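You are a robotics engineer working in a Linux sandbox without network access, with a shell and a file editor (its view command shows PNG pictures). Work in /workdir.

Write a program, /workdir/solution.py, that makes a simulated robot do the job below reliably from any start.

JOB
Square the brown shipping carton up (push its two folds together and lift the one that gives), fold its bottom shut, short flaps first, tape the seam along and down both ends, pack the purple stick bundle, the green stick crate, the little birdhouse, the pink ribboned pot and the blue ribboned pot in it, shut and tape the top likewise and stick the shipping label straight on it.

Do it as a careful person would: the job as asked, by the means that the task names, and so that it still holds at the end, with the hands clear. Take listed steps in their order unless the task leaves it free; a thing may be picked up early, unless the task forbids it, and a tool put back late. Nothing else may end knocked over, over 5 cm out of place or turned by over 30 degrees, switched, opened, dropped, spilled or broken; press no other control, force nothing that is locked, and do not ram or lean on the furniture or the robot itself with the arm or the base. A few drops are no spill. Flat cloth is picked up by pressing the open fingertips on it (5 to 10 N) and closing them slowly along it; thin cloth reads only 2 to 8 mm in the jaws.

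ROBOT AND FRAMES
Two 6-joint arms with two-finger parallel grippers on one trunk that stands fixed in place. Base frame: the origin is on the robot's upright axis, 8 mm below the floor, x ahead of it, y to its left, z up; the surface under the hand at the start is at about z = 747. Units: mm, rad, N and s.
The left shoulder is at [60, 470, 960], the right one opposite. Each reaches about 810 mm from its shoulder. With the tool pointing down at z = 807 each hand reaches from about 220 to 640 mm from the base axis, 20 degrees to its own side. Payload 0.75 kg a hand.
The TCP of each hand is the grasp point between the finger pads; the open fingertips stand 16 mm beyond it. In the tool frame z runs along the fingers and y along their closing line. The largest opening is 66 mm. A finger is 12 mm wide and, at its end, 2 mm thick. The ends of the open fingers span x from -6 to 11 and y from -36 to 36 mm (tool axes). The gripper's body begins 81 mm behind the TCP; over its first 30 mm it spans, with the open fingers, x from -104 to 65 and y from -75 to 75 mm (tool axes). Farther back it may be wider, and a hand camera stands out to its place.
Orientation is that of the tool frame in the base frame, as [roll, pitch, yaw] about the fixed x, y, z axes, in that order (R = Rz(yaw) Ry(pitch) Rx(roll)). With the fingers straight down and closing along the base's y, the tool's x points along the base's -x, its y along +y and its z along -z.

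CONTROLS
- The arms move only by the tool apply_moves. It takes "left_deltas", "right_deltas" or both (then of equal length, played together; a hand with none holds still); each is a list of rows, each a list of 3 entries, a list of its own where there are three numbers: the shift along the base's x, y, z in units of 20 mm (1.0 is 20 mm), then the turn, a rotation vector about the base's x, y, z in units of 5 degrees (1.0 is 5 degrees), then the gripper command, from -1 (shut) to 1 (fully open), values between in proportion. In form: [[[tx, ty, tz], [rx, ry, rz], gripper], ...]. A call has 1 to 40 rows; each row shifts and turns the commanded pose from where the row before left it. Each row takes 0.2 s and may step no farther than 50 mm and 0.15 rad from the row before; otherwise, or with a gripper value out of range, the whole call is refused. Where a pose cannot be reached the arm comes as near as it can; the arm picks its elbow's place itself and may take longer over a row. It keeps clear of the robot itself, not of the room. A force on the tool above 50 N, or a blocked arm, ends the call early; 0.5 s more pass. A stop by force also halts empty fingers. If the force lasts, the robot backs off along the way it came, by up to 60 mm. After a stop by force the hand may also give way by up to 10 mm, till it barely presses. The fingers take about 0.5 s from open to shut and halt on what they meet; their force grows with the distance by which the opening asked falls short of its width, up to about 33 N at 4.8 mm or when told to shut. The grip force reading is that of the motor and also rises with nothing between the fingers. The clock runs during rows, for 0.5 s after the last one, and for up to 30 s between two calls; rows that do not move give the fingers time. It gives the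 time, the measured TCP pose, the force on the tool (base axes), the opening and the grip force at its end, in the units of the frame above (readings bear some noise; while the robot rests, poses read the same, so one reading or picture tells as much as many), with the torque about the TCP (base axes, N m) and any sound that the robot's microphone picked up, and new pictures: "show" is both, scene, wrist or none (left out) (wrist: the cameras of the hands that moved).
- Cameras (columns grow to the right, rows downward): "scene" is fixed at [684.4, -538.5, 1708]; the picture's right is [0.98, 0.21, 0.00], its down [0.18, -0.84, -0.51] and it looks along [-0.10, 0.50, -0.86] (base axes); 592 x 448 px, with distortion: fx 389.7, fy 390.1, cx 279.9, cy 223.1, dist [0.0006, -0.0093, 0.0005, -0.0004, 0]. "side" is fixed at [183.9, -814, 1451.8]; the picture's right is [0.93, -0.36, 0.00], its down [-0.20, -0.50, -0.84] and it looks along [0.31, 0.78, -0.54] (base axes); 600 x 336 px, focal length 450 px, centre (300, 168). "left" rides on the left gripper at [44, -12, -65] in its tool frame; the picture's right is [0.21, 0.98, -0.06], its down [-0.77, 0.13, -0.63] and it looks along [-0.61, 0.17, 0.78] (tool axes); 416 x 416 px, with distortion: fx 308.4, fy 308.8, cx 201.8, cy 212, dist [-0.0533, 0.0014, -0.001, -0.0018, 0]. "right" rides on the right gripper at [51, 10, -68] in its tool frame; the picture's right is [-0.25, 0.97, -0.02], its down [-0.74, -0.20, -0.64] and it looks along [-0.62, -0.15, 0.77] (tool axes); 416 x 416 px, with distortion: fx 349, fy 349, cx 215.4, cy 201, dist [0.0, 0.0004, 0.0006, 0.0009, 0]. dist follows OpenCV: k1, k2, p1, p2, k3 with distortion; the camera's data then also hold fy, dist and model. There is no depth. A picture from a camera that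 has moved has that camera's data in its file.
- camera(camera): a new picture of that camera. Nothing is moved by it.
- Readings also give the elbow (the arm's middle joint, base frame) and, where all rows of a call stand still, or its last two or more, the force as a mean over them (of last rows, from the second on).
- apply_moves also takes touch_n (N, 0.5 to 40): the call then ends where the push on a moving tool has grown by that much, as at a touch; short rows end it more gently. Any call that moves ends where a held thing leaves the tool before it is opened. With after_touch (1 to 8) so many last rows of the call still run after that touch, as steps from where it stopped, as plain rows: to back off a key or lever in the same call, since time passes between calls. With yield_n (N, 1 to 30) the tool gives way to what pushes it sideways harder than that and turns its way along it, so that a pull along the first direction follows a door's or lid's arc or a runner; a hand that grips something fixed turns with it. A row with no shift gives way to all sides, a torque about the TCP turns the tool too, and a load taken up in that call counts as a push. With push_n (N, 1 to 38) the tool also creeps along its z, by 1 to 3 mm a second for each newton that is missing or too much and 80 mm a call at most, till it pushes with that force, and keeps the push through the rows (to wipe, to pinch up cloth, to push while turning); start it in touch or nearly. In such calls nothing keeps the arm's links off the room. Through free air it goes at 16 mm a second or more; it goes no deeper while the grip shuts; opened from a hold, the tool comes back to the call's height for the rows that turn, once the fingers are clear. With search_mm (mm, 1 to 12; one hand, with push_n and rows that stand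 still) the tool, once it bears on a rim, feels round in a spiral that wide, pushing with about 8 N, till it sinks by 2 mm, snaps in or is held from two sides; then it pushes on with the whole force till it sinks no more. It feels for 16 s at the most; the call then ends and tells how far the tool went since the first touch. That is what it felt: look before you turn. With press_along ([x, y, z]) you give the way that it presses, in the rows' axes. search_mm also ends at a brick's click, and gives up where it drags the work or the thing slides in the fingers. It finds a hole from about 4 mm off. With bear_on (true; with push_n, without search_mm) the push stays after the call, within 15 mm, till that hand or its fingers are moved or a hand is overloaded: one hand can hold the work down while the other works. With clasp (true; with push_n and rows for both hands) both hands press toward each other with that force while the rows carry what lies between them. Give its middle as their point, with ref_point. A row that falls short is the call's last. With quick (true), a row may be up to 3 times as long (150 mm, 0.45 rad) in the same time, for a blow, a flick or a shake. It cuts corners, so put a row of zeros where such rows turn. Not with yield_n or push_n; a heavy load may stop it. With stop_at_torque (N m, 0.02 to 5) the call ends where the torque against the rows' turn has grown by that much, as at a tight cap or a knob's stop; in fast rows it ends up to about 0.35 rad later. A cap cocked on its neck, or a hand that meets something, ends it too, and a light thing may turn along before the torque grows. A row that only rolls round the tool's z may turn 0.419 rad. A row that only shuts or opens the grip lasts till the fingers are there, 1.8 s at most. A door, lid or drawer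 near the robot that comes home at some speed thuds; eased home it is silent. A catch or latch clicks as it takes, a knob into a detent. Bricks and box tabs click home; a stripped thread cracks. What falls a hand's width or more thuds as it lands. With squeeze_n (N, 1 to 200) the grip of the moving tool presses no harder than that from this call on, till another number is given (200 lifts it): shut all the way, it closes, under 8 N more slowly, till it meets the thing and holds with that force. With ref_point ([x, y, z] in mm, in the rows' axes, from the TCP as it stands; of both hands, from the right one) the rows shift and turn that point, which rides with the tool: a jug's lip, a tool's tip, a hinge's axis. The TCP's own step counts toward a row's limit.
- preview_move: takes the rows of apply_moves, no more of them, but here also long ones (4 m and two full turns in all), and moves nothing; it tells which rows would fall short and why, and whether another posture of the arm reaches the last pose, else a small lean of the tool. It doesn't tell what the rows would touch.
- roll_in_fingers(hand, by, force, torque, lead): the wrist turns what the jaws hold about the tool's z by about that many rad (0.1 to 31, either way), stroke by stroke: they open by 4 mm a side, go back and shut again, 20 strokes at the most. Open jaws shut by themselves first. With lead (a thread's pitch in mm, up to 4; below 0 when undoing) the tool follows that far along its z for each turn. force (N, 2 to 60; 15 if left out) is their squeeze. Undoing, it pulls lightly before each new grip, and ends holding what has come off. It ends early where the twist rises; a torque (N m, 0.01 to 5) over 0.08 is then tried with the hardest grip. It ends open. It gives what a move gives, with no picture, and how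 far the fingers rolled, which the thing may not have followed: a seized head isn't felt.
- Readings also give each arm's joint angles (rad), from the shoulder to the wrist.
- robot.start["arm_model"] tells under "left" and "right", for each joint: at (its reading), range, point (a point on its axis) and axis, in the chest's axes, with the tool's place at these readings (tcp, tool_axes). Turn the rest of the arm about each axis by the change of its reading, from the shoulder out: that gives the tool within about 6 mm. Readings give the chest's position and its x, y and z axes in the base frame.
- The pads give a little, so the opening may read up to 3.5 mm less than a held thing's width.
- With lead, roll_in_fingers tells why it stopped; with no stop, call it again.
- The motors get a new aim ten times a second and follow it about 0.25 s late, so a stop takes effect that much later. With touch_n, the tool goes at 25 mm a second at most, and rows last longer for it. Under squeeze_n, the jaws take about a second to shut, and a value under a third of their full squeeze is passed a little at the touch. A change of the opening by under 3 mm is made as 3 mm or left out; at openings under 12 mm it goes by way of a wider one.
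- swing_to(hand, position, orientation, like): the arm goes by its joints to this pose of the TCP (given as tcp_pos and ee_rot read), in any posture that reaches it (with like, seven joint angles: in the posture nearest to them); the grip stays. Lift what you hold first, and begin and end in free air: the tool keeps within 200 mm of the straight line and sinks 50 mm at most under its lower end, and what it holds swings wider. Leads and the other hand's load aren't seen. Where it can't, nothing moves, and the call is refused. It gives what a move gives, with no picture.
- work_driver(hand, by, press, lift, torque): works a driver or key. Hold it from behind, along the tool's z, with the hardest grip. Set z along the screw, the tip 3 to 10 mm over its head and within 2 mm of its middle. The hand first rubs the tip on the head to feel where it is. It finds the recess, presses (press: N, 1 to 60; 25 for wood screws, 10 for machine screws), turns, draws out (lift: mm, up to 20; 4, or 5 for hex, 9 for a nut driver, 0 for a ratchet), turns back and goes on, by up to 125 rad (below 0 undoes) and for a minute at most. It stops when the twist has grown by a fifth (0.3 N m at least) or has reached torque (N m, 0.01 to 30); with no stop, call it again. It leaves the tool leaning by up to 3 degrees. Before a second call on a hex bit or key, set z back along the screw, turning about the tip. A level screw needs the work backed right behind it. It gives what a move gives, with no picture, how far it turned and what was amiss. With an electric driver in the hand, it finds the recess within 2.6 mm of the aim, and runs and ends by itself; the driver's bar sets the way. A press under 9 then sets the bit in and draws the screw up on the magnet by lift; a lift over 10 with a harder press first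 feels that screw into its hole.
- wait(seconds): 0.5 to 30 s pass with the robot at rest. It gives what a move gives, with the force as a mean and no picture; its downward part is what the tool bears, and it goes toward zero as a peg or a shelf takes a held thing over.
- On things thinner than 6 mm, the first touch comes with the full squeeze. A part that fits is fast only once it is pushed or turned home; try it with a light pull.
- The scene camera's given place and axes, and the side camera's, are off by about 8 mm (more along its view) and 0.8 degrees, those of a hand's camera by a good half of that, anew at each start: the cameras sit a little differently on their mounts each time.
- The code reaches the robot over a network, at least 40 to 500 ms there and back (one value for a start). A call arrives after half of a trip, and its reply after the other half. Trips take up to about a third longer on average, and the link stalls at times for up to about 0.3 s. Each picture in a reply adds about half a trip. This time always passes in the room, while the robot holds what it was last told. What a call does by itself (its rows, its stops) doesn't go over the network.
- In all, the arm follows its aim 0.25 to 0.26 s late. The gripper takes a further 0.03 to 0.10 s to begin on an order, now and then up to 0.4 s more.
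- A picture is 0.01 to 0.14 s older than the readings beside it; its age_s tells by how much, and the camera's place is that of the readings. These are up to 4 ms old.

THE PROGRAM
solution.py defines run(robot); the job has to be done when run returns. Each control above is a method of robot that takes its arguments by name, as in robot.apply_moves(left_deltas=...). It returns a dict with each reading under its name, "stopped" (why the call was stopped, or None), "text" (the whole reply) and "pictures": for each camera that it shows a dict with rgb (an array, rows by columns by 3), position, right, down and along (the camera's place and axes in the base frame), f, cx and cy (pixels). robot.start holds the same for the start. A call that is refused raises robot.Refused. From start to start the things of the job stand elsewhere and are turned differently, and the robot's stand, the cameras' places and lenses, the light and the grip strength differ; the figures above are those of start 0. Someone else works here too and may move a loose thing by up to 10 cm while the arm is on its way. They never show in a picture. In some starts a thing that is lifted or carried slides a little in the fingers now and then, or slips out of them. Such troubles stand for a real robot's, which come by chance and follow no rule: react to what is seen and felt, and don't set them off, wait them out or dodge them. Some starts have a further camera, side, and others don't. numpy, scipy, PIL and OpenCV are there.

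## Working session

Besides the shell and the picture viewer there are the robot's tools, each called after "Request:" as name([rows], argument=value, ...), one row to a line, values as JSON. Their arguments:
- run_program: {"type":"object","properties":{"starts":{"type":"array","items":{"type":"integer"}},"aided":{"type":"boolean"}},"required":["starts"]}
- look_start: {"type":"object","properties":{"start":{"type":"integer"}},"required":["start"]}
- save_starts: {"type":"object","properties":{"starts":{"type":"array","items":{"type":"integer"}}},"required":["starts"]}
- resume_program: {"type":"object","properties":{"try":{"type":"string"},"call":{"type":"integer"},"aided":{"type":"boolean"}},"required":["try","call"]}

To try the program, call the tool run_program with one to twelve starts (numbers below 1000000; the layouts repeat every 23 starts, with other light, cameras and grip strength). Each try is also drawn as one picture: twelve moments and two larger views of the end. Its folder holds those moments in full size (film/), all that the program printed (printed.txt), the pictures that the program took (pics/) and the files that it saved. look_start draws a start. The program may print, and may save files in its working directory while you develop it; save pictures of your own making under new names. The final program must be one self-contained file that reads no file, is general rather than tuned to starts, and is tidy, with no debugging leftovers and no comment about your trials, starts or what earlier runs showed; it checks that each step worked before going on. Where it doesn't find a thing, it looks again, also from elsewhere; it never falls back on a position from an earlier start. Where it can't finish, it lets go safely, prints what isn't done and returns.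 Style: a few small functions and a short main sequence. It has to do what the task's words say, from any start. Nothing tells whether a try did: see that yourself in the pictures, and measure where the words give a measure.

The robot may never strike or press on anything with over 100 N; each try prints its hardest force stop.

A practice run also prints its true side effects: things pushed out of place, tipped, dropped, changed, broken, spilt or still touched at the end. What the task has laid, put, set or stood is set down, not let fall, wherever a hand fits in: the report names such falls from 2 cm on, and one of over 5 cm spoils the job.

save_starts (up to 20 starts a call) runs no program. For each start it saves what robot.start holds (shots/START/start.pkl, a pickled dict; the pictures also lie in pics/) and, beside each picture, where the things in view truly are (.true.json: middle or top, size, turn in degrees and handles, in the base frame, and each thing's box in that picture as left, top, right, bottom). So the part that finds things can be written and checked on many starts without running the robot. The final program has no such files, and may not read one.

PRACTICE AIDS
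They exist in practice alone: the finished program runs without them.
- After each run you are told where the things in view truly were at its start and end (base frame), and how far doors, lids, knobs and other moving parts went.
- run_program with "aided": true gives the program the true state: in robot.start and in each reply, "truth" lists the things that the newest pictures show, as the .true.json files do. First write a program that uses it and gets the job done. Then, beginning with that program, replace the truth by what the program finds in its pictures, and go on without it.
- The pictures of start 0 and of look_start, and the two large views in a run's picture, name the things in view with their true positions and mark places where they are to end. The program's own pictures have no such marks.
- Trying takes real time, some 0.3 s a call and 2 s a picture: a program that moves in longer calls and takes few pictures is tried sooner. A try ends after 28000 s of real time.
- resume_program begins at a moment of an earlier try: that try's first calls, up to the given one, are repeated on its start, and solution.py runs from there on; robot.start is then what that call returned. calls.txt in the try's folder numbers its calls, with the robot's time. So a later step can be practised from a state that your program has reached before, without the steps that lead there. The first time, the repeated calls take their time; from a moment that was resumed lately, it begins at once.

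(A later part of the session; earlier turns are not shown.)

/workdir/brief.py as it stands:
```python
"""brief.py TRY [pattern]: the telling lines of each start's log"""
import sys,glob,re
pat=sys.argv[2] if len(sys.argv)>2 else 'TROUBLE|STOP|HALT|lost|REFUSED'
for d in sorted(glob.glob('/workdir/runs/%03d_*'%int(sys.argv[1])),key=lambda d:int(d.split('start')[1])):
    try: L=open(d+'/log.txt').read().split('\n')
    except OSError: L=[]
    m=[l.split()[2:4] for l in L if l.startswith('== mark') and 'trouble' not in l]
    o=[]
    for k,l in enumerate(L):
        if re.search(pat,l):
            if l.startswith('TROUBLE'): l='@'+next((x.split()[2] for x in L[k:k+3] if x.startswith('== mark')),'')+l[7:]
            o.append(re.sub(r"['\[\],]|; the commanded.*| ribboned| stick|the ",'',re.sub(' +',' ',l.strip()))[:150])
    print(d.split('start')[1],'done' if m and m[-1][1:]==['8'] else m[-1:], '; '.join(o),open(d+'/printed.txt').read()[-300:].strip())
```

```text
truly, parts that move: brown shipping carton back bottom flap turns from 90 (shut) to 0 (open) degrees: 0 at the start, -3 to 0.9 on the way, 0.9 at the end; brown shipping carton back wall turns from 90 (shut) to 0 (open) degrees: 178 at the start, 103 to 178 on the way, 104.9 at the end; brown shipping carton front bottom flap turns from 90 (shut) to 0 (open) degrees: 0 at the start, -1.4 to 0 on the way, -1.4 at the end; brown shipping carton left bottom flap turns from 90 (shut) to 0 (open) degrees: 0 at the start, -1 to 12.3 on the way, 10.8 at the end; brown shipping carton left wall turns from 90 (shut) to 0 (open) degrees: 2 at the start, 2 to 77 on the way, 75.1 at the end; brown shipping carton back top flap turns from 90 (shut) to 0 (open) degrees: 0 at the start, 0 to 1 on the way, 1 at the end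; brown shipping carton front top flap turns from 90 (shut) to 0 (open) degrees: 0 at the start, 0 to 2.9 on the way, 2.9 at the end; brown shipping carton left top flap turns from 90 (shut) to 0 (open) degrees: 0 at the start, 0 to 0 on the way, 0 at the end

start 15: the program ran to its end; ended at 1782 s after 745 calls; force stops 0; side effects: none; picture: runs/086_start15/film.png
truly, at the start (base frame, mm): brown shipping carton middle [430.0, 166.0, 739.0], turned -83.0 degrees; purple stick bundle middle [391.0, 466.0, 749.0], turned -142.0 degrees; brown shipping carton inside top [385.0, 161.0, 825.0], turned -83.0 degrees; green stick crate middle [623.0, 100.0, 753.0], turned -50.0 degrees; little birdhouse middle [326.0, 334.0, 768.0], turned 167.0 degrees; pink ribboned pot middle [628.0, 271.0, 767.0], turned -175.0 degrees; blue ribboned pot middle [523.0, 345.0, 767.0], turned 66.0 degrees; shipping label middle [676.0, -223.0, 812.0], turned -83.0 degrees; ribbon post middle [510.0, -630.0, 791.0], turned -83.0 degrees; orange satin reel middle [517.0, -542.0, 745.0], turned -124.0 degrees; teal satin reel middle [446.0, -472.0, 745.0], turned -117.0 degrees; brown shipping carton left bottom flap middle [336.0, 191.0, 746.0], turned to 0.0 degrees (shut 90.0, open 0.0); brown shipping carton left wall middle [426.0, 201.0, 746.0], turned to 2.0 degrees (shut 90.0, open 0.0); brown shipping carton front bottom flap middle [336.0, 156.0, 739.0], turned to 0.0 degrees (shut 90.0, open 0.0); stick tray middle [701.0, -516.0, 749.0], turned -81.0 degrees; brown shipping carton left top flap middle [515.0, 212.0, 746.0], turned to 0.0 degrees (shut 90.0, open 0.0)
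truly, at the end (base frame, mm): brown shipping carton middle [315.0, -85.0, 873.0], turned -52.0 degrees; purple stick bundle middle [391.0, 466.0, 749.0], turned -142.0 degrees; brown shipping carton inside top [383.0, -32.0, 918.0], turned -52.0 degrees; green stick crate middle [623.0, 100.0, 753.0], turned -50.0 degrees; little birdhouse middle [326.0, 334.0, 768.0], turned 167.0 degrees; pink ribboned pot middle [628.0, 271.0, 767.0], turned -175.0 degrees; blue ribboned pot middle [523.0, 345.0, 767.0], turned 66.0 degrees; shipping label middle [676.0, -223.0, 812.0], turned -83.0 degrees; teal satin reel middle [446.0, -472.0, 745.0], turned -117.0 degrees; brown shipping carton right bottom flap middle [434.0, -95.0, 920.0], turned to 89.7 degrees (shut 90.0, open 0.0); brown shipping carton right wall middle [460.0, -129.0, 873.0], turned to 88.7 degrees (shut 90.0, open 0.0); brown shipping carton front bottom flap middle [349.0, -59.0, 925.0], turned to 89.5 degrees (shut 90.0, open 0.0); red tape gun middle [481.0, -271.0, 766.0], turned -9.0 degrees; orange satin reel middle [517.0, -542.0, 745.0], turned -124.0 degrees; brown shipping carton left wall middle [310.0, 63.0, 873.0], turned to 88.7 degrees (shut 90.0, open 0.0); brown shipping carton left bottom flap middle [335.0, 28.0, 920.0], turned to 89.7 degrees (shut 90.0, open 0.0)
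truly, parts that move: brown shipping carton left bottom flap turns from 90 (shut) to 0 (open) degrees: 0 at the start, 0 to 96 on the way, 89.7 at the end; brown shipping carton left wall turns from 90 (shut) to 0 (open) degrees: 2 at the start, 2 to 89.7 on the way, 88.7 at the end; brown shipping carton front bottom flap turns from 90 (shut) to 0 (open) degrees: 0 at the start, 0 to 90.3 on the way, 89.5 at the end; brown shipping carton left top flap turns from 90 (shut) to 0 (open) degrees: 0 at the start, 0 to 0.3 on the way, 0.3 at the end; brown shipping carton front top flap turns from 90 (shut) to 0 (open) degrees: 0 at the start, 0 to 4.4 on the way, 1.7 at the end; brown shipping carton back wall turns from 90 (shut) to 0 (open) degrees: 178 at the start, 90.3 to 178 on the way, 91.3 at the end; brown shipping carton back bottom flap turns from 90 (shut) to 0 (open) degrees: 0 at the start, -4.5 to 90.3 on the way, 90 at the end; brown shipping carton right wall turns from 90 (shut) to 0 (open) degrees: 2 at the start, 2 to 89.7 on the way, 88.7 at the end

start 16: the program ran to its end; ended at 763 s after 330 calls; force stops 1, the hardest at 50 N; side effects: pc carton back bottom is still touched; pc carton front bottom is still touched; picture: runs/086_start16/film.png
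truly, at the start (base frame, mm): brown shipping carton middle [384.0, 20.0, 739.0], turned -96.0 degrees; purple stick bundle middle [402.0, 236.0, 749.0], turned 18.0 degrees; brown shipping carton inside top [339.0, 25.0, 826.0], turned -96.0 degrees; green stick crate middle [511.0, 323.0, 753.0], turned 30.0 degrees; little birdhouse middle [654.0, 341.0, 768.0], turned 2.0 degrees; pink ribboned pot middle [608.0, 270.0, 768.0], turned 102.0 degrees; blue ribboned pot middle [604.0, 122.0, 768.0], turned -81.0 degrees; shipping label middle [721.0, -366.0, 812.0], turned -83.0 degrees; brown shipping carton back wall middle [365.0, -149.0, 749.0], turned to 178.0 degrees (shut 90.0, open 0.0); brown shipping carton back bottom flap middle [272.0, -138.0, 749.0], turned to 0.0 degrees (shut 90.0, open 0.0); brown shipping carton right wall middle [361.0, -184.0, 742.0], turned to 2.0 degrees (shut 90.0, open 0.0); brown shipping carton right bottom flap middle [272.0, -174.0, 742.0], turned to -0.0 degrees (shut 90.0, open 0.0); brown shipping carton back top flap middle [458.0, -159.0, 749.0], turned to 0.0 degrees (shut 90.0, open 0.0); brown shipping carton front bottom flap middle [290.0, 30.0, 739.0], turned to 0.0 degrees (shut 90.0, open 0.0); brown shipping carton left wall middle [388.0, 55.0, 746.0], turned to 2.0 degrees (shut 90.0, open 0.0); brown shipping carton left bottom flap middle [298.0, 65.0, 746.0], turned to 0.0 degrees (shut 90.0, open 0.0)
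truly, at the end (base frame, mm): brown shipping carton middle [315.0, -79.0, 874.0], turned -55.0 degrees; purple stick bundle middle [402.0, 236.0, 749.0], turned 18.0 degrees; brown shipping carton inside top [386.0, -29.0, 918.0], turned -55.0 degrees; green stick crate middle [511.0, 323.0, 753.0], turned 30.0 degrees; little birdhouse middle [654.0, 341.0, 768.0], turned 2.0 degrees; pink ribboned pot middle [608.0, 270.0, 768.0], turned 102.0 degrees; blue ribboned pot middle [630.0, 104.0, 768.0], turned -82.0 degrees; shipping label middle [721.0, -366.0, 812.0], turned -83.0 degrees; brown shipping carton front bottom flap middle [350.0, -54.0, 924.0], turned to 90.0 degrees (shut 90.0, open 0.0); brown shipping carton left bottom flap middle [341.0, 32.0, 921.0], turned to 89.7 degrees (shut 90.0, open 0.0); brown shipping carton back bottom flap middle [450.0, 9.0, 966.0], turned to 16.7 degrees (shut 90.0, open 0.0); brown shipping carton right bottom flap middle [434.0, -95.0, 921.0], turned to 89.7 degrees (shut 90.0, open 0.0); brown shipping carton back wall middle [460.0, 16.0, 874.0], turned to 92.3 degrees (shut 90.0, open 0.0); brown shipping carton left wall middle [317.0, 68.0, 874.0], turned to 87.7 degrees (shut 90.0, open 0.0); brown shipping carton right wall middle [458.0, -131.0, 874.0], turned to 87.7 degrees (shut 90.0, open 0.0); brown shipping carton front top flap middle [314.0, -79.0, 780.0], turned to -0.9 degrees (shut 90.0, open 0.0)
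truly, parts that move: brown shipping carton back wall turns from 90 (shut) to 0 (open) degrees: 178 at the start, 90 to 178 on the way, 92.3 at the end; brown shipping carton back bottom flap turns from 90 (shut) to 0 (open) degrees: 0 at the start, -4 to 29.3 on the way, 16.7 at the end; brown shipping carton right wall turns from 90 (shut) to 0 (open) degrees: 2 at the start, 2 to 90 on the way, 87.7 at the end; brown shipping carton right bottom flap turns from 90 (shut) to 0 (open) degrees: -0 at the start, -0 to 99.8 on the way, 89.7 at the end; brown shipping carton back top flap turns from 90 (shut) to 0 (open) degrees: 0 at the start, 0 to 0.7 on the way, 0.3 at the end; brown shipping carton front bottom flap turns from 90 (shut) to 0 (open) degrees: 0 at the start, 0 to 90.3 on the way, 90 at the end; brown shipping carton left wall turns from 90 (shut) to 0 (open) degrees: 2 at the start, 2 to 90 on the way, 87.7 at the end; brown shipping carton left bottom flap turns from 90 (shut) to 0 (open) degrees: 0 at the start, 0 to 93.4 on the way, 89.7 at the end

start 17: the program ran to its end; ended at 1376 s after 634 calls; force stops 0; side effects: pc carton front bottom is still touched; picture: runs/086_start17/film.png
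truly, at the start (base frame, mm): brown shipping carton middle [445.0, 88.0, 736.0], turned -83.0 degrees; purple stick bundle middle [526.0, 286.0, 747.0], turned 154.0 degrees; brown shipping carton inside top [400.0, 82.0, 823.0], turned -83.0 degrees; green stick crate middle [582.0, 342.0, 751.0], turned 142.0 degrees; little birdhouse middle [645.0, 234.0, 766.0], turned 29.0 degrees; pink ribboned pot middle [732.0, 263.0, 765.0], turned 120.0 degrees; blue ribboned pot middle [416.0, 310.0, 765.0], turned 159.0 degrees; shipping label middle [658.0, -364.0, 810.0], turned -120.0 degrees; brown shipping carton back bottom flap middle [372.0, -92.0, 746.0], turned to 0.0 degrees (shut 90.0, open 0.0); brown shipping carton back wall middle [465.0, -81.0, 746.0], turned to 178.0 degrees (shut 90.0, open 0.0); brown shipping carton front bottom flap middle [351.0, 76.0, 736.0], turned to 0.0 degrees (shut 90.0, open 0.0); brown shipping carton left bottom flap middle [351.0, 112.0, 743.0], turned to 0.0 degrees (shut 90.0, open 0.0); brown shipping carton left wall middle [440.0, 123.0, 743.0], turned to 2.0 degrees (shut 90.0, open 0.0); brown shipping carton back top flap middle [558.0, -70.0, 746.0], turned to 0.0 degrees (shut 90.0, open 0.0); brown shipping carton front top flap middle [538.0, 99.0, 736.0], turned to 0.0 degrees (shut 90.0, open 0.0); brown shipping carton left top flap middle [530.0, 134.0, 743.0], turned to 0.0 degrees (shut 90.0, open 0.0)
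truly, at the end (base frame, mm): brown shipping carton middle [335.0, -74.0, 871.0], turned -48.0 degrees; purple stick bundle middle [526.0, 286.0, 747.0], turned 154.0 degrees; brown shipping carton inside top [400.0, -17.0, 916.0], turned -48.0 degrees; green stick crate middle [582.0, 342.0, 751.0], turned 142.0 degrees; little birdhouse middle [644.0, 234.0, 766.0], turned 29.0 degrees; pink ribboned pot middle [715.0, 278.0, 765.0], turned 121.0 degrees; blue ribboned pot middle [416.0, 310.0, 765.0], turned 159.0 degrees; shipping label middle [658.0, -364.0, 810.0], turned -120.0 degrees; brown shipping carton right bottom flap middle [454.0, -76.0, 919.0], turned to 88.3 degrees (shut 90.0, open 0.0); brown shipping carton back bottom flap middle [444.0, 17.0, 951.0], turned to 46.7 degrees (shut 90.0, open 0.0); brown shipping carton left bottom flap middle [348.0, 40.0, 919.0], turned to 88.9 degrees (shut 90.0, open 0.0); brown shipping carton front bottom flap middle [364.0, -48.0, 941.0], turned to 63.3 degrees (shut 90.0, open 0.0); brown shipping carton right wall middle [482.0, -109.0, 871.0], turned to 88.6 degrees (shut 90.0, open 0.0); brown shipping carton left wall middle [321.0, 73.0, 871.0], turned to 88.6 degrees (shut 90.0, open 0.0); brown shipping carton back wall middle [468.0, 38.0, 871.0], turned to 91.4 degrees (shut 90.0, open 0.0); brown shipping carton right top flap middle [482.0, -109.0, 781.0], turned to 0.0 degrees (shut 90.0, open 0.0)
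truly, parts that move: brown shipping carton back bottom flap turns from 90 (shut) to 0 (open) degrees: 0 at the start, -3.6 to 90.3 on the way, 46.7 at the end; brown shipping carton back wall turns from 90 (shut) to 0 (open) degrees: 178 at the start, 91 to 178 on the way, 91.4 at the end; brown shipping carton front bottom flap turns from 90 (shut) to 0 (open) degrees: 0 at the start, -0.2 to 90.3 on the way, 63.3 at the end; brown shipping carton left bottom flap turns from 90 (shut) to 0 (open) degrees: 0 at the start, -1.1 to 94.2 on the way, 88.9 at the end; brown shipping carton left wall turns from 90 (shut) to 0 (open) degrees: 2 at the start, 2 to 89 on the way, 88.6 at the end; brown shipping carton back top flap turns from 90 (shut) to 0 (open) degrees: 0 at the start, -0.5 to 2 on the way, 0.3 at the end; brown shipping carton front top flap turns from 90 (shut) to 0 (open) degrees: 0 at the start, 0 to 2.9 on the way, 1.1 at the end; brown shipping carton left top flap turns from 90 (shut) to 0 (open) degrees: 0 at the start, 0 to 0 on the way, 0 at the end

start 18: the program ran to its end; ended at 1737 s after 882 calls; force stops 1, the hardest at 50 N; side effects: pc carton left top is still touched; pc carton back top is still touched; pc carton front top is still touched; picture: runs/086_start18/film.png
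truly, at the start (base frame, mm): brown shipping carton middle [452.0, 81.0, 737.0], turned -116.0 degrees; purple stick bundle middle [492.0, 294.0, 747.0], turned 3.0 degrees; brown shipping carton inside top [412.0, 100.0, 824.0], turned -116.0 degrees; green stick crate middle [344.0, 274.0, 751.0], turned 174.0 degrees; little birdhouse middle [615.0, 180.0, 766.0], turned -106.0 degrees; pink ribboned pot middle [515.0, 364.0, 766.0], turned 72.0 degrees; blue ribboned pot middle [405.0, 358.0, 766.0], turned 121.0 degrees; shipping label middle [586.0, -337.0, 810.0], turned -110.0 degrees; brown shipping carton back wall middle [379.0, -72.0, 747.0], turned to 178.0 degrees (shut 90.0, open 0.0); brown shipping carton back bottom flap middle [294.0, -32.0, 747.0], turned to 0.0 degrees (shut 90.0, open 0.0); brown shipping carton back top flap middle [463.0, -113.0, 747.0], turned to 0.0 degrees (shut 90.0, open 0.0); brown shipping carton front bottom flap middle [368.0, 121.0, 737.0], turned to 0.0 degrees (shut 90.0, open 0.0); brown shipping carton left wall middle [468.0, 112.0, 744.0], turned to 2.0 degrees (shut 90.0, open 0.0); brown shipping carton left bottom flap middle [386.0, 151.0, 744.0], turned to 0.0 degrees (shut 90.0, open 0.0); brown shipping carton front top flap middle [537.0, 40.0, 737.0], turned to 0.0 degrees (shut 90.0, open 0.0); brown shipping carton left top flap middle [549.0, 73.0, 744.0], turned to 0.0 degrees (shut 90.0, open 0.0)
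truly, at the end (base frame, mm): brown shipping carton middle [478.0, 48.0, 788.0], turned -44.0 degrees; purple stick bundle middle [386.0, 11.0, 754.0], turned 179.0 degrees; brown shipping carton inside top [418.0, -14.0, 743.0], turned -44.0 degrees; green stick crate middle [444.0, -75.0, 758.0], turned 104.0 degrees; little birdhouse middle [388.0, 70.0, 773.0], turned -1.0 degrees; pink ribboned pot middle [373.0, -44.0, 771.0], turned -56.0 degrees; blue ribboned pot middle [499.0, -39.0, 773.0], turned 123.0 degrees; shipping label middle [586.0, -337.0, 810.0], turned -110.0 degrees; brown shipping carton back top flap middle [366.0, -67.0, 879.0], turned to 18.1 degrees (shut 90.0, open 0.0); brown shipping carton front top flap middle [466.0, 36.0, 878.0], turned to 23.9 degrees (shut 90.0, open 0.0); brown shipping carton left top flap middle [361.0, 41.0, 837.0], turned to 86.3 degrees (shut 90.0, open 0.0); brown shipping carton left wall middle [330.0, 71.0, 788.0], turned to 89.7 degrees (shut 90.0, open 0.0); brown shipping carton back wall middle [357.0, -76.0, 787.0], turned to 90.3 degrees (shut 90.0, open 0.0); brown shipping carton left bottom flap middle [361.0, 41.0, 741.0], turned to 89.7 degrees (shut 90.0, open 0.0); brown shipping carton front bottom flap middle [448.0, 17.0, 737.0], turned to 90.0 degrees (shut 90.0, open 0.0); brown shipping carton right top flap middle [474.0, -69.0, 839.0], turned to 83.3 degrees (shut 90.0, open 0.0)
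truly, parts that move: brown shipping carton back wall turns from 90 (shut) to 0 (open) degrees: 178 at the start, 90.3 to 178 on the way, 90.3 at the end; brown shipping carton back bottom flap turns from 90 (shut) to 0 (open) degrees: 0 at the start, -4.1 to 90.3 on the way, 90 at the end; brown shipping carton back top flap turns from 90 (shut) to 0 (open) degrees: 0 at the start, -80.9 to 18.2 on the way, 18.1 at the end; brown shipping carton front bottom flap turns from 90 (shut) to 0 (open) degrees: 0 at the start, 0 to 90.3 on the way, 90 at the end; brown shipping carton left wall turns from 90 (shut) to 0 (open) degrees: 2 at the start, 2 to 89.7 on the way, 89.7 at the end; brown shipping carton left bottom flap turns from 90 (shut) to 0 (open) degrees: 0 at the start, 0 to 96.5 on the way, 89.7 at the end; brown shipping carton front top flap turns from 90 (shut) to 0 (open) degrees: 0 at the start, -81.5 to 31.9 on the way, 23.9 at the end; brown shipping carton left top flap turns from 90 (shut) to 0 (open) degrees: 0 at the start, -80.3 to 95.8 on the way, 86.3 at the end

start 19: the program ran to its end; ended at 1143 s after 560 calls; force stops 0; side effects: pc carton back bottom is still touched; pc carton front bottom is still touched; pc gun is still touched; picture: runs/086_start19/film.png
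truly, at the start (base frame, mm): brown shipping carton middle [426.0, 81.0, 737.0], turned -95.0 degrees; purple stick bundle middle [285.0, 307.0, 747.0], turned -72.0 degrees; brown shipping carton inside top [381.0, 85.0, 824.0], turned -95.0 degrees; green stick crate middle [371.0, 316.0, 751.0], turned -141.0 degrees; little birdhouse middle [620.0, -34.0, 766.0], turned -118.0 degrees; pink ribboned pot middle [599.0, 199.0, 766.0], turned 133.0 degrees; blue ribboned pot middle [535.0, 296.0, 766.0], turned -168.0 degrees; shipping label middle [673.0, -326.0, 811.0], turned -99.0 degrees; brown shipping carton back wall middle [411.0, -88.0, 747.0], turned to 178.0 degrees (shut 90.0, open 0.0); brown shipping carton back bottom flap middle [318.0, -80.0, 747.0], turned to 0.0 degrees (shut 90.0, open 0.0); brown shipping carton back top flap middle [505.0, -96.0, 747.0], turned to 0.0 degrees (shut 90.0, open 0.0); red tape gun middle [426.0, -342.0, 764.0], turned 0.0 degrees; brown shipping carton front bottom flap middle [332.0, 89.0, 737.0], turned to 0.0 degrees (shut 90.0, open 0.0); brown shipping carton front top flap middle [519.0, 74.0, 737.0], turned to 0.0 degrees (shut 90.0, open 0.0); brown shipping carton left wall middle [428.0, 116.0, 744.0], turned to 2.0 degrees (shut 90.0, open 0.0); brown shipping carton left bottom flap middle [339.0, 124.0, 744.0], turned to 0.0 degrees (shut 90.0, open 0.0)
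truly, at the end (base frame, mm): brown shipping carton middle [295.0, -59.0, 872.0], turned -56.0 degrees; brown shipping carton inside top [367.0, -11.0, 916.0], turned -56.0 degrees; green stick crate middle [371.0, 316.0, 751.0], turned -141.0 degrees; little birdhouse middle [640.0, -125.0, 766.0], turned -120.0 degrees; pink ribboned pot middle [599.0, 199.0, 766.0], turned 133.0 degrees; blue ribboned pot middle [535.0, 296.0, 766.0], turned -168.0 degrees; shipping label middle [673.0, -326.0, 811.0], turned -99.0 degrees; brown shipping carton left bottom flap middle [324.0, 53.0, 919.0], turned to 90.0 degrees (shut 90.0, open 0.0); red tape gun middle [537.0, -377.0, 925.0], turned -78.0 degrees; brown shipping carton left wall middle [300.0, 89.0, 872.0], turned to 89.1 degrees (shut 90.0, open 0.0); brown shipping carton front bottom flap middle [331.0, -35.0, 922.0], turned to 90.3 degrees (shut 90.0, open 0.0); brown shipping carton back bottom flap middle [405.0, 11.0, 922.0], turned to 90.3 degrees (shut 90.0, open 0.0); brown shipping carton back wall middle [441.0, 35.0, 872.0], turned to 90.9 degrees (shut 90.0, open 0.0); brown shipping carton right bottom flap middle [412.0, -77.0, 919.0], turned to 90.0 degrees (shut 90.0, open 0.0); brown shipping carton left top flap middle [300.0, 89.0, 782.0], turned to -0.0 degrees (shut 90.0, open 0.0); brown shipping carton front top flap middle [296.0, -59.0, 778.0], turned to 1.3 degrees (shut 90.0, open 0.0)
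truly, parts that move: brown shipping carton back wall turns from 90 (shut) to 0 (open) degrees: 178 at the start, 89.8 to 178 on the way, 90.9 at the end; brown shipping carton back bottom flap turns from 90 (shut) to 0 (open) degrees: 0 at the start, -4 to 90.3 on the way, 90.3 at the end; brown shipping carton back top flap turns from 90 (shut) to 0 (open) degrees: 0 at the start, -0.5 to 1.7 on the way, -0.5 at the end; brown shipping carton front bottom flap turns from 90 (shut) to 0 (open) degrees: 0 at the start, 0 to 90.3 on the way, 90.3 at the end; brown shipping carton front top flap turns from 90 (shut) to 0 (open) degrees: 0 at the start, -0.3 to 1.6 on the way, 1.3 at the end; brown shipping carton left wall turns from 90 (shut) to 0 (open) degrees: 2 at the start, 2 to 90.2 on the way, 89.1 at the end; brown shipping carton left bottom flap turns from 90 (shut) to 0 (open) degrees: 0 at the start, 0 to 98.5 on the way, 90 at the end; brown shipping carton left top flap turns from 90 (shut) to 0 (open) degrees: 0 at the start, 0 to 0 on the way, -0 at the end

start 20: the program ran to its end; ended at 1517 s after 725 calls; force stops 0; side effects: pc carton back is still touched; pc carton back bottom is still touched; picture: runs/086_start20/film.png
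truly, at the start (base frame, mm): brown shipping carton middle [458.0, 158.0, 749.0], turned -87.0 degrees; purple stick bundle middle [251.0, 405.0, 759.0], turned -99.0 degrees; brown shipping carton inside top [413.0, 156.0, 836.0], turned -87.0 degrees; green stick crate middle [340.0, 338.0, 763.0], turned -150.0 degrees; little birdhouse middle [537.0, 339.0, 778.0], turned 109.0 degrees; pink ribboned pot middle [451.0, 423.0, 778.0], turned -64.0 degrees; blue ribboned pot middle [614.0, 267.0, 778.0], turned 35.0 degrees; shipping label middle [663.0, -253.0, 823.0], turned -84.0 degrees; brown shipping carton back bottom flap middle [373.0, -17.0, 759.0], turned to 0.0 degrees (shut 90.0, open 0.0); brown shipping carton right bottom flap middle [379.0, -52.0, 752.0], turned to -0.0 degrees (shut 90.0, open 0.0); brown shipping carton front bottom flap middle [364.0, 153.0, 749.0], turned to 0.0 degrees (shut 90.0, open 0.0); brown shipping carton back wall middle [467.0, -12.0, 759.0], turned to 178.0 degrees (shut 90.0, open 0.0); brown shipping carton left bottom flap middle [366.0, 188.0, 756.0], turned to 0.0 degrees (shut 90.0, open 0.0); brown shipping carton right wall middle [469.0, -47.0, 752.0], turned to 2.0 degrees (shut 90.0, open 0.0); brown shipping carton left wall middle [456.0, 193.0, 756.0], turned to 2.0 degrees (shut 90.0, open 0.0); brown shipping carton back top flap middle [560.0, -7.0, 759.0], turned to 0.0 degrees (shut 90.0, open 0.0)
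truly, at the end (base frame, mm): brown shipping carton middle [351.0, -61.0, 884.0], turned -27.0 degrees; purple stick bundle middle [251.0, 405.0, 759.0], turned -99.0 degrees; brown shipping carton inside top [390.0, 17.0, 928.0], turned -27.0 degrees; green stick crate middle [340.0, 338.0, 763.0], turned -150.0 degrees; little birdhouse middle [537.0, 339.0, 778.0], turned 109.0 degrees; pink ribboned pot middle [451.0, 423.0, 778.0], turned -64.0 degrees; blue ribboned pot middle [615.0, 267.0, 778.0], turned 35.0 degrees; shipping label middle [675.0, -238.0, 823.0], turned -94.0 degrees; brown shipping carton left bottom flap middle [321.0, 51.0, 931.0], turned to 90.0 degrees (shut 90.0, open 0.0); brown shipping carton back bottom flap middle [411.0, 55.0, 934.0], turned to 90.3 degrees (shut 90.0, open 0.0); brown shipping carton left wall middle [282.0, 71.0, 884.0], turned to 89.4 degrees (shut 90.0, open 0.0); brown shipping carton back wall middle [431.0, 93.0, 884.0], turned to 90.6 degrees (shut 90.0, open 0.0); brown shipping carton front bottom flap middle [367.0, -30.0, 960.0], turned to 53.4 degrees (shut 90.0, open 0.0); brown shipping carton right bottom flap middle [461.0, -19.0, 931.0], turned to 90.0 degrees (shut 90.0, open 0.0); brown shipping carton left top flap middle [282.0, 71.0, 794.0], turned to 0.0 degrees (shut 90.0, open 0.0); brown shipping carton back top flap middle [431.0, 93.0, 790.0], turned to 0.7 degrees (shut 90.0, open 0.0)
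truly, parts that move: brown shipping carton back bottom flap turns from 90 (shut) to 0 (open) degrees: 0 at the start, -4 to 90.3 on the way, 90.3 at the end; brown shipping carton right bottom flap turns from 90 (shut) to 0 (open) degrees: -0 at the start, -0 to 102.7 on the way, 90 at the end; brown shipping carton front bottom flap turns from 90 (shut) to 0 (open) degrees: 0 at the start, 0 to 90.3 on the way, 53.4 at the end; brown shipping carton back wall turns from 90 (shut) to 0 (open) degrees: 178 at the start, 89.5 to 178 on the way, 90.6 at the end; brown shipping carton left bottom flap turns from 90 (shut) to 0 (open) degrees: 0 at the start, 0 to 95.8 on the way, 90 at the end; brown shipping carton right wall turns from 90 (shut) to 0 (open) degrees: 2 at the start, 2 to 90.5 on the way, 89.4 at the end; brown shipping carton left wall turns from 90 (shut) to 0 (open) degrees: 2 at the start, 2 to 90.5 on the way, 89.4 at the end; brown shipping carton back top flap turns from 90 (shut) to 0 (open) degrees: 0 at the start, -0.6 to 1.9 on the way, 0.7 at the end

start 21: the program ran to its end; ended at 396 s after 196 calls; force stops 1, the hardest at 55 N; side effects: pc crate is still touched; picture: runs/086_start21/film.png
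truly, at the start (base frame, mm): brown shipping carton middle [481.0, -27.0, 742.0], turned -94.0 degrees; purple stick bundle middle [361.0, 184.0, 752.0], turned 114.0 degrees; brown shipping carton inside top [437.0, -24.0, 829.0], turned -94.0 degrees; green stick crate middle [460.0, 145.0, 756.0], turned -65.0 degrees; little birdhouse middle [517.0, 250.0, 771.0], turned -66.0 degrees; pink ribboned pot middle [659.0, 250.0, 771.0], turned -178.0 degrees; blue ribboned pot middle [637.0, 122.0, 771.0], turned -100.0 degrees; shipping label middle [648.0, -456.0, 815.0], turned -94.0 degrees; brown shipping carton back bottom flap middle [374.0, -189.0, 752.0], turned to 0.0 degrees (shut 90.0, open 0.0); brown shipping carton back wall middle [468.0, -196.0, 752.0], turned to 178.0 degrees (shut 90.0, open 0.0); brown shipping carton front bottom flap middle [387.0, -20.0, 742.0], turned to 0.0 degrees (shut 90.0, open 0.0); brown shipping carton left bottom flap middle [394.0, 15.0, 749.0], turned to 0.0 degrees (shut 90.0, open 0.0); brown shipping carton left wall middle [484.0, 8.0, 749.0], turned to 2.0 degrees (shut 90.0, open 0.0); brown shipping carton back top flap middle [561.0, -204.0, 752.0], turned to 0.0 degrees (shut 90.0, open 0.0); red tape gun middle [427.0, -418.0, 769.0], turned 53.0 degrees; brown shipping carton left top flap middle [573.0, 1.0, 749.0], turned to 0.0 degrees (shut 90.0, open 0.0)
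truly, at the end (base frame, mm): brown shipping carton middle [481.0, -27.0, 742.0], turned -94.0 degrees; purple stick bundle middle [359.0, 233.0, 752.0], turned 103.0 degrees; brown shipping carton inside top [437.0, -24.0, 829.0], turned -94.0 degrees; green stick crate middle [430.0, 182.0, 756.0], turned -79.0 degrees; little birdhouse middle [517.0, 250.0, 771.0], turned -66.0 degrees; pink ribboned pot middle [659.0, 250.0, 771.0], turned -178.0 degrees; blue ribboned pot middle [637.0, 122.0, 771.0], turned -100.0 degrees; shipping label middle [648.0, -456.0, 815.0], turned -94.0 degrees; brown shipping carton left bottom flap middle [394.0, 15.0, 749.0], turned to 0.0 degrees (shut 90.0, open 0.0); brown shipping carton left wall middle [484.0, 8.0, 749.0], turned to 2.0 degrees (shut 90.0, open 0.0); brown shipping carton front bottom flap middle [387.0, -20.0, 742.0], turned to 0.0 degrees (shut 90.0, open 0.0); brown shipping carton left top flap middle [573.0, 1.0, 749.0], turned to 0.0 degrees (shut 90.0, open 0.0); brown shipping carton front top flap middle [575.0, -34.0, 742.0], turned to 0.0 degrees (shut 90.0, open 0.0); red tape gun middle [427.0, -418.0, 769.0], turned 53.0 degrees; brown shipping carton right bottom flap middle [375.0, -225.0, 745.0], turned to -0.0 degrees (shut 90.0, open 0.0); teal satin reel middle [421.0, -641.0, 748.0], turned -94.0 degrees
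truly, parts that move: brown shipping carton back bottom flap turns from 90 (shut) to 0 (open) degrees: 0 at the start, 0 to 0 on the way, 0 at the end; brown shipping carton back wall turns from 90 (shut) to 0 (open) degrees: 178 at the start, 178 to 178 on the way, 178 at the end; brown shipping carton front bottom flap turns from 90 (shut) to 0 (open) degrees: 0 at the start, 0 to 0 on the way, 0 at the end; brown shipping carton left bottom flap turns from 90 (shut) to 0 (open) degrees: 0 at the start, 0 to 0 on the way, 0 at the end; brown shipping carton left wall turns from 90 (shut) to 0 (open) degrees: 2 at the start, 2 to 2 on the way, 2 at the end; brown shipping carton back top flap turns from 90 (shut) to 0 (open) degrees: 0 at the start, 0 to 0 on the way, 0 at the end; brown shipping carton left top flap turns from 90 (shut) to 0 (open) degrees: 0 at the start, 0 to 0 on the way, 0 at the end; brown shipping carton front top flap turns from 90 (shut) to 0 (open) degrees: 0 at the start, 0 to 0 on the way, 0 at the end

start 22: the program ran to its end; ended at 660 s after 323 calls; force stops 0; side effects: none; picture: runs/086_start22/film.png
truly, at the start (base frame, mm): brown shipping carton middle [420.0, 40.0, 742.0], turned -86.0 degrees; purple stick bundle middle [542.0, 223.0, 752.0], turned 154.0 degrees; brown shipping carton inside top [376.0, 37.0, 828.0], turned -86.0 degrees; green stick crate middle [334.0, 312.0, 756.0], turned -3.0 degrees; little birdhouse middle [543.0, 334.0, 771.0], turned 179.0 degrees; pink ribboned pot middle [436.0, 221.0, 770.0], turned 112.0 degrees; blue ribboned pot middle [658.0, 209.0, 770.0], turned 115.0 degrees; shipping label middle [662.0, -297.0, 815.0], turned -119.0 degrees; brown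 shipping carton back bottom flap middle [340.0, -136.0, 752.0], turned to 0.0 degrees (shut 90.0, open 0.0); brown shipping carton back wall middle [434.0, -129.0, 752.0], turned to 178.0 degrees (shut 90.0, open 0.0); brown shipping carton right bottom flap middle [347.0, -171.0, 745.0], turned to -0.0 degrees (shut 90.0, open 0.0); brown shipping carton front bottom flap middle [327.0, 33.0, 742.0], turned to 0.0 degrees (shut 90.0, open 0.0); brown shipping carton left bottom flap middle [328.0, 68.0, 749.0], turned to 0.0 degrees (shut 90.0, open 0.0); brown shipping carton left wall middle [418.0, 75.0, 749.0], turned to 2.0 degrees (shut 90.0, open 0.0); brown shipping carton back top flap middle [527.0, -122.0, 752.0], turned to 0.0 degrees (shut 90.0, open 0.0); brown shipping carton right top flap middle [526.0, -157.0, 745.0], turned to -0.0 degrees (shut 90.0, open 0.0)
truly, at the end (base frame, mm): brown shipping carton middle [433.0, 58.0, 742.0], turned -101.0 degrees; purple stick bundle middle [542.0, 223.0, 752.0], turned 154.0 degrees; brown shipping carton inside top [389.0, 66.0, 828.0], turned -101.0 degrees; green stick crate middle [334.0, 312.0, 756.0], turned -3.0 degrees; little birdhouse middle [543.0, 334.0, 771.0], turned 179.0 degrees; pink ribboned pot middle [436.0, 301.0, 770.0], turned 111.0 degrees; blue ribboned pot middle [658.0, 209.0, 770.0], turned 115.0 degrees; shipping label middle [662.0, -297.0, 815.0], turned -119.0 degrees; red tape gun middle [420.0, -339.0, 769.0], turned 17.0 degrees; teal satin reel middle [357.0, -585.0, 748.0], turned -91.0 degrees; orange satin reel middle [416.0, -646.0, 748.0], turned -92.0 degrees
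truly, parts that move: brown shipping carton back bottom flap turns from 90 (shut) to 0 (open) degrees: 0 at the start, 0 to 0 on the way, 0 at the end; brown shipping carton back wall turns from 90 (shut) to 0 (open) degrees: 178 at the start, 178 to 178 on the way, 178 at the end; brown shipping carton right bottom flap turns from 90 (shut) to 0 (open) degrees: -0 at the start, -0 to -0 on the way, -0 at the end; brown shipping carton front bottom flap turns from 90 (shut) to 0 (open) degrees: 0 at the start, 0 to 0 on the way, 0 at the end; brown shipping carton left bottom flap turns from 90 (shut) to 0 (open) degrees: 0 at the start, 0 to 0 on the way, 0 at the end; brown shipping carton left wall turns from 90 (shut) to 0 (open) degrees: 2 at the start, 2 to 2 on the way, 2 at the end; brown shipping carton back top flap turns from 90 (shut) to 0 (open) degrees: 0 at the start, 0 to 0 on the way, 0 at the end; brown shipping carton right top flap turns from 90 (shut) to 0 (open) degrees: -0 at the start, -0 to -0 on the way, -0 at the end

start 7: the program ran to its end; ended at 726 s after 299 calls; force stops 0; side effects: none; picture: runs/086_start7/film.png
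truly, at the start (base frame, mm): brown shipping carton middle [428.0, 75.0, 735.0], turned -85.0 degrees; purple stick bundle middle [338.0, 268.0, 745.0], turned -67.0 degrees; brown shipping carton inside top [383.0, 71.0, 821.0], turned -85.0 degrees; green stick crate middle [441.0, 288.0, 749.0], turned 172.0 degrees; little birdhouse middle [619.0, 356.0, 764.0], turned -35.0 degrees; pink ribboned pot middle [545.0, 378.0, 763.0], turned -1.0 degrees; blue ribboned pot middle [417.0, 375.0, 763.0], turned -140.0 degrees; shipping label middle [727.0, -279.0, 808.0], turned -89.0 degrees; brown shipping carton back bottom flap middle [349.0, -103.0, 744.0], turned to 0.0 degrees (shut 90.0, open 0.0); brown shipping carton front bottom flap middle [334.0, 67.0, 735.0], turned to 0.0 degrees (shut 90.0, open 0.0); brown shipping carton back wall middle [442.0, -95.0, 744.0], turned to 178.0 degrees (shut 90.0, open 0.0); brown shipping carton left bottom flap middle [335.0, 102.0, 741.0], turned to 0.0 degrees (shut 90.0, open 0.0); brown shipping carton left wall middle [425.0, 110.0, 741.0], turned to 2.0 degrees (shut 90.0, open 0.0); brown shipping carton back top flap middle [536.0, -87.0, 744.0], turned to 0.0 degrees (shut 90.0, open 0.0); brown shipping carton front top flap middle [521.0, 83.0, 735.0], turned to 0.0 degrees (shut 90.0, open 0.0); brown shipping carton left top flap middle [514.0, 117.0, 741.0], turned to 0.0 degrees (shut 90.0, open 0.0)
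truly, at the end (base frame, mm): brown shipping carton middle [433.0, 84.0, 735.0], turned -95.0 degrees; purple stick bundle middle [338.0, 287.0, 745.0], turned -52.0 degrees; brown shipping carton inside top [389.0, 88.0, 821.0], turned -95.0 degrees; green stick crate middle [441.0, 288.0, 749.0], turned 172.0 degrees; little birdhouse middle [619.0, 356.0, 764.0], turned -35.0 degrees; pink ribboned pot middle [545.0, 378.0, 763.0], turned -1.0 degrees; blue ribboned pot middle [417.0, 375.0, 763.0], turned -140.0 degrees; shipping label middle [727.0, -279.0, 808.0], turned -89.0 degrees; teal satin reel middle [460.0, -522.0, 741.0], turned -88.0 degrees; red tape gun middle [482.0, -293.0, 762.0], turned -7.0 degrees; orange satin reel middle [468.0, -600.0, 741.0], turned -88.0 degrees
truly, parts that move: brown shipping carton back bottom flap turns from 90 (shut) to 0 (open) degrees: 0 at the start, 0 to 0 on the way, 0 at the end; brown shipping carton front bottom flap turns from 90 (shut) to 0 (open) degrees: 0 at the start, 0 to 0 on the way, 0 at the end; brown shipping carton back wall turns from 90 (shut) to 0 (open) degrees: 178 at the start, 178 to 178 on the way, 178 at the end; brown shipping carton left bottom flap turns from 90 (shut) to 0 (open) degrees: 0 at the start, 0 to 0 on the way, 0 at the end; brown shipping carton left wall turns from 90 (shut) to 0 (open) degrees: 2 at the start, 2 to 2 on the way, 2 at the end; brown shipping carton back top flap turns from 90 (shut) to 0 (open) degrees: 0 at the start, 0 to 0 on the way, 0 at the end; brown shipping carton front top flap turns from 90 (shut) to 0 (open) degrees: 0 at the start, 0 to 0 on the way, 0 at the end; brown shipping carton left top flap turns from 90 (shut) to 0 (open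) degrees: 0 at the start, 0 to 0 on the way, 0 at the end
```

```bash
cd /workdir; python3 brief.py 86
```

```text
7 [['191', '1']] !! STOP call 224 stopped in row 1 (left hand): arm was blocked (arm near other arm); @225 stopped in row 1 (left hand): arm was blocked (arm near other arm); @254 left arm cannot reach  400. -236. 761. square_up76 break_open39 both70 move53 leg261; REFUSED swing_to it found no way there; nothing moved  9.8 -24. 0. 109.5 1.7 93.3 10.2 array( 67.3 71.1 0.  14.5 -8.  111.  -31.7) array( 56.8 54.7 0.; REFUSED swing_to it found no way there; nothing moved  66. 73. 0. 11.2 -8.9 111.5 -30.9 array( 25.5 -18.1 0.  127.3 -20.9 58.6 54. ) array( 56.7 54.7 ; @265 it found no way there; nothing moved square_up74 approach41 travel158 swing90; @291 left arm cannot reach  402. -234. 761. square_up76 break_open39 both70 move53 leg261; HALT Trouble(left arm cannot reach  402. -234. 761.) 16 6 120 44 76 39 70 53 261 
12 [['201', '1']] !! STOP call 294 stopped in row 4 (left hand): force on tool passed its limit at 50 N (readings are from after the; HALT Halt() 16 6 120 44 76 55 70 54 26 31 
13 [['698', '6']] @802 no tape comes off roll run_tape73 lay_tape49; REFUSED swing_to it found no way there; nothing moved  16. 21.6 0. 101. -24.9 11.4 -51.3 array( 57.2 22.  0.  121.  8.7 -21.3 -5.3) array( 15.6 19.9 0; @825 tape gun is not to be seen run_tape71 take_gun25 pick_up83 approach42 see175 expect23; @876 tape gun is not to be seen run_tape71 take_gun25 pick_up83 approach42 see175 expect23; @906 tape gun is not to be seen run_tape71 take_gun25 pick_up83 approach42 see175 expect23; @910 tape gun is not to be seen seal15 tape_seam87 persist44 run_tape71 take_gun25 pick_up83 approach42 see175 expect23; !! STOP call 963 stopped in row 33 (right hand): arm was blocked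 (hand on other arm); @964 stopped in row 33 (right hand): arm was blocked (hand on other arm); HALT Halt() 16 6 120 46 136 
14 [['293', '3']] !! STOP call 305 stopped in row 22 (right hand): held thing left tool; !! STOP call 322 stopped in row 12 (left hand): force on tool passed its limit at 50 N (readings are from after the; HALT Halt() 16 6 120 44 14 111 67 54 26 31 
15 [['267', '3']] !! STOP call 287 stopped in row 23 (left hand): held thing left tool; REFUSED swing_to it found no way there; nothing moved  54.9 -17.1 0. 81.3 21.4 10.9 26.3 array( 35.9 30.5 0.  70.2 50.3 73.2 -88.3) array( 67.3 -18.  ; @355 it found no way there; nothing moved seal15 tape_seam89 put_back62 set_down108 travel155 flip_wrist167 swing90; REFUSED swing_to it found no way there; nothing moved  16.2 13.6 0. 107.2 -35.6 -11. 5.5 array( 35.2 34.2 0.  76.7 53.7 67.4 -98.2) array( 19.4 17.1 0; @417 it found no way there; nothing moved run_tape72 travel155 flip_wrist167 swing90; REFUSED swing_to it found no way there; nothing moved  54.9 -17. 0. 81.2 21.3 11.2 26.3 array( 35.5 29.7 0.  71.  50.  73.  -88.2) array( 66.4 -17.7 0; @499 it found no way there; nothing moved seal15 tape_seam89 put_back62 set_down108 travel155 flip_wrist167 swing90; REFUSED swing_to it found no way there; nothing moved  54.9 -16.3 0. 80.1 21.8 10.6 25.6 array( 35.4 31.  0.  69.3 49.8 74.4 -88.5) array( 66.5 -16.9 ; @608 it found no way there; nothing moved seal15 tape_seam89 put_back62 set_down108 travel155 flip_wrist167 swing90; REFUSED swing_to it found no way there; nothing moved  54.9 -16.3 0. 80.1 21.8 10.7 25.7 array( 35.2 30.5 0.  70.2 49.8 74.4 -88.6) array( 67.3 -17.1 ; @711 it found no way there; nothing moved seal15 tape_seam89 put_back62 set_down108 travel155 flip_wrist167 swing90; HALT Trouble(it found no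 way there; nothing moved) 16 6 120 44 15 89 62 108 155 167 90 
16 [['301', '3']] !! STOP call 330 stopped in row 3 (right hand): force on tool passed its limit at 50 N (readings are from after the; HALT Halt() 16 6 120 44 14 116 28 54 26 31 
17 [['316', '3']] !! STOP call 349 stopped in row 25 (left hand): held thing left tool; !! STOP call 353 stopped in row 12 (left hand): held thing left tool; REFUSED swing_to it found no way there; nothing moved  13.5 4.8 0. 113.9 -29. -10.3 -6.7 array( 54.7 12.1 0.  118.2 -37.8 -9.6 35. ) array( 14.6 5.6 0; @386 it found no way there; nothing moved run_tape72 travel155 flip_wrist167 swing90; REFUSED swing_to it found no way there; nothing moved  13.6 4.9 0. 113.9 -28.5 -8.9 -10.6 array( 54.7 12.1 0.  118.2 -37.8 -9.6 35. ) array( 14.9 5.4 ; @429 it found no way there; nothing moved run_tape72 travel155 flip_wrist167 swing90; REFUSED swing_to it found no way there; nothing moved  13.5 4.8 0. 113.9 -29.1 -10.4 -6.6 array( 54.7 12.  0.  118.2 -37.8 -9.6 35. ) array( 14.7 5.6 ; @479 it found no way there; nothing moved run_tape72 travel155 flip_wrist167 swing90; REFUSED swing_to it found no way there; nothing moved  13.5 5.1 0. 113.7 -28.8 -9. -10.1 array( 54.7 12.  0.  118.3 -37.8 -9.6 35. ) array( 14.8 5.6 0; @527 it found no way there; nothing moved run_tape72 travel155 flip_wrist167 swing90; @541 it found no way there; nothing moved seal15 tape_seam87 persist44 run_tape72 travel155 flip_wrist167 swing90; !! STOP call 629 stopped in row 1 (left hand): arm was blocked (hand on other arm); @630 stopped in row 1 (left hand): arm was blocked (hand on other arm); HALT Halt() 16 6 120 46 136 
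18 [['809', '6']] !! STOP call 315 stopped in row 26 (left hand): held thing left tool; @735 fingers did not shut on blue pot as they should pack87 stow62 pick_up88 expect23; !! STOP call 882 stopped in row 16 (right hand): force on tool passed its limit at 50 N (readings are from after th; HALT Halt() 16 6 120 44 14 115 28 54 26 31 
19 [['253', '3']] REFUSED swing_to it found no way there; nothing moved  13.7 11.1 0. 112.8 -30. -9.6 -12.8 array( 57.1 13.4 0.  121.2 -6.1 -16.9 5.7) array( 15.3 11.8 ; @311 it found no way there; nothing moved run_tape72 travel155 flip_wrist167 swing90; REFUSED swing_to it found no way there; nothing moved  13.9 10.7 0. 113.4 -29.5 -9.5 -13.2 array( 57.2 13.4 0.  121.2 -6.1 -17.  5.7) array( 15.3 11.4; @345 it found no way there; nothing moved run_tape72 travel155 flip_wrist167 swing90; REFUSED swing_to it found no way there; nothing moved  13.9 10.6 0. 113.5 -29.6 -9.6 -13.1 array( 57.2 13.4 0.  121.2 -6.1 -17.  5.7) array( 15.4 11. ; @379 it found no way there; nothing moved run_tape72 travel155 flip_wrist167 swing90; REFUSED swing_to it found no way there; nothing moved  14. 10.4 0. 113.9 -29.6 -9.7 -12.9 array( 57.2 13.4 0.  121.2 -6.1 -17.1 5.7) array( 15.4 10.7 ; @413 it found no way there; nothing moved run_tape72 travel155 flip_wrist167 swing90; @426 it found no way there; nothing moved seal15 tape_seam87 persist44 run_tape72 travel155 flip_wrist167 swing90; REFUSED swing_to it found no way there; nothing moved  17. 3.8 0. 122.3 -19.6 -10.7 -14.6 array( 59.4 10.1 0.  126.3 9.2 -19.1 -6.3) array( 15.9 3.6 0; @555 it found no way there; nothing moved run_tape72 travel155 flip_wrist167 swing90; HALT Halt() 16 6 120 44 15 87 46 136 
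20 [['312', '3']] @397 no tape comes off roll run_tape73 lay_tape49; @459 no tape comes off roll run_tape73 lay_tape49; @527 no tape comes off roll run_tape73 lay_tape49; @589 no tape comes off roll run_tape73 lay_tape49; @609 no tape comes off roll seal15 tape_seam87 persist44 run_tape73 lay_tape49; @725 long flaps are not shut seal14 fold_shut118 see_shut123 expect23; HALT Halt() 16 6 120 46 136 
21 [['141', '0']] !! STOP call 196 stopped in row 1 (left hand): force on tool passed its limit at 55 N (readings are from after the; HALT Halt() 16 6 120 44 6 98 98 75 85 80 26 31 
22 [['197', '1']] @239 flat carton does not stay in its place square_up74 approach47; REFUSED swing_to it found no way there; nothing moved  61.4 71.8 0. 10.7 -12.3 111. -41.8 array( 55.7 61.5 0.  20.8 12.2 108.2 -4.5) array( 70.2 62.8 ; @257 it found no way there; nothing moved square_up74 approach41 travel158 swing90; REFUSED swing_to it found no way there; nothing moved  73.3 51.5 0. 48.2 -17.9 77.8 -97.7 array( 62.6 66.1 0.  21.5 -10.4 101.2 -44.8) array( 46.1 71.; @277 it found no way there; nothing moved square_up74 approach41 travel158 swing90; REFUSED swing_to it found no way there; nothing moved  9.1 -23.6 0. 109.9 1.3 94.4 12.2 array( 62.6 66.3 0.  18.6 -10.5 102.5 -45.3) array( 45.5 71.3 ; !! STOP call 311 stopped in row 1 (left hand): arm was blocked (arm near other arm); @312 stopped in row 1 (left hand): arm was blocked (arm near other arm); HALT Trouble(stopped in row 1 (left hand): arm was blocked (arm near other arm) 
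```

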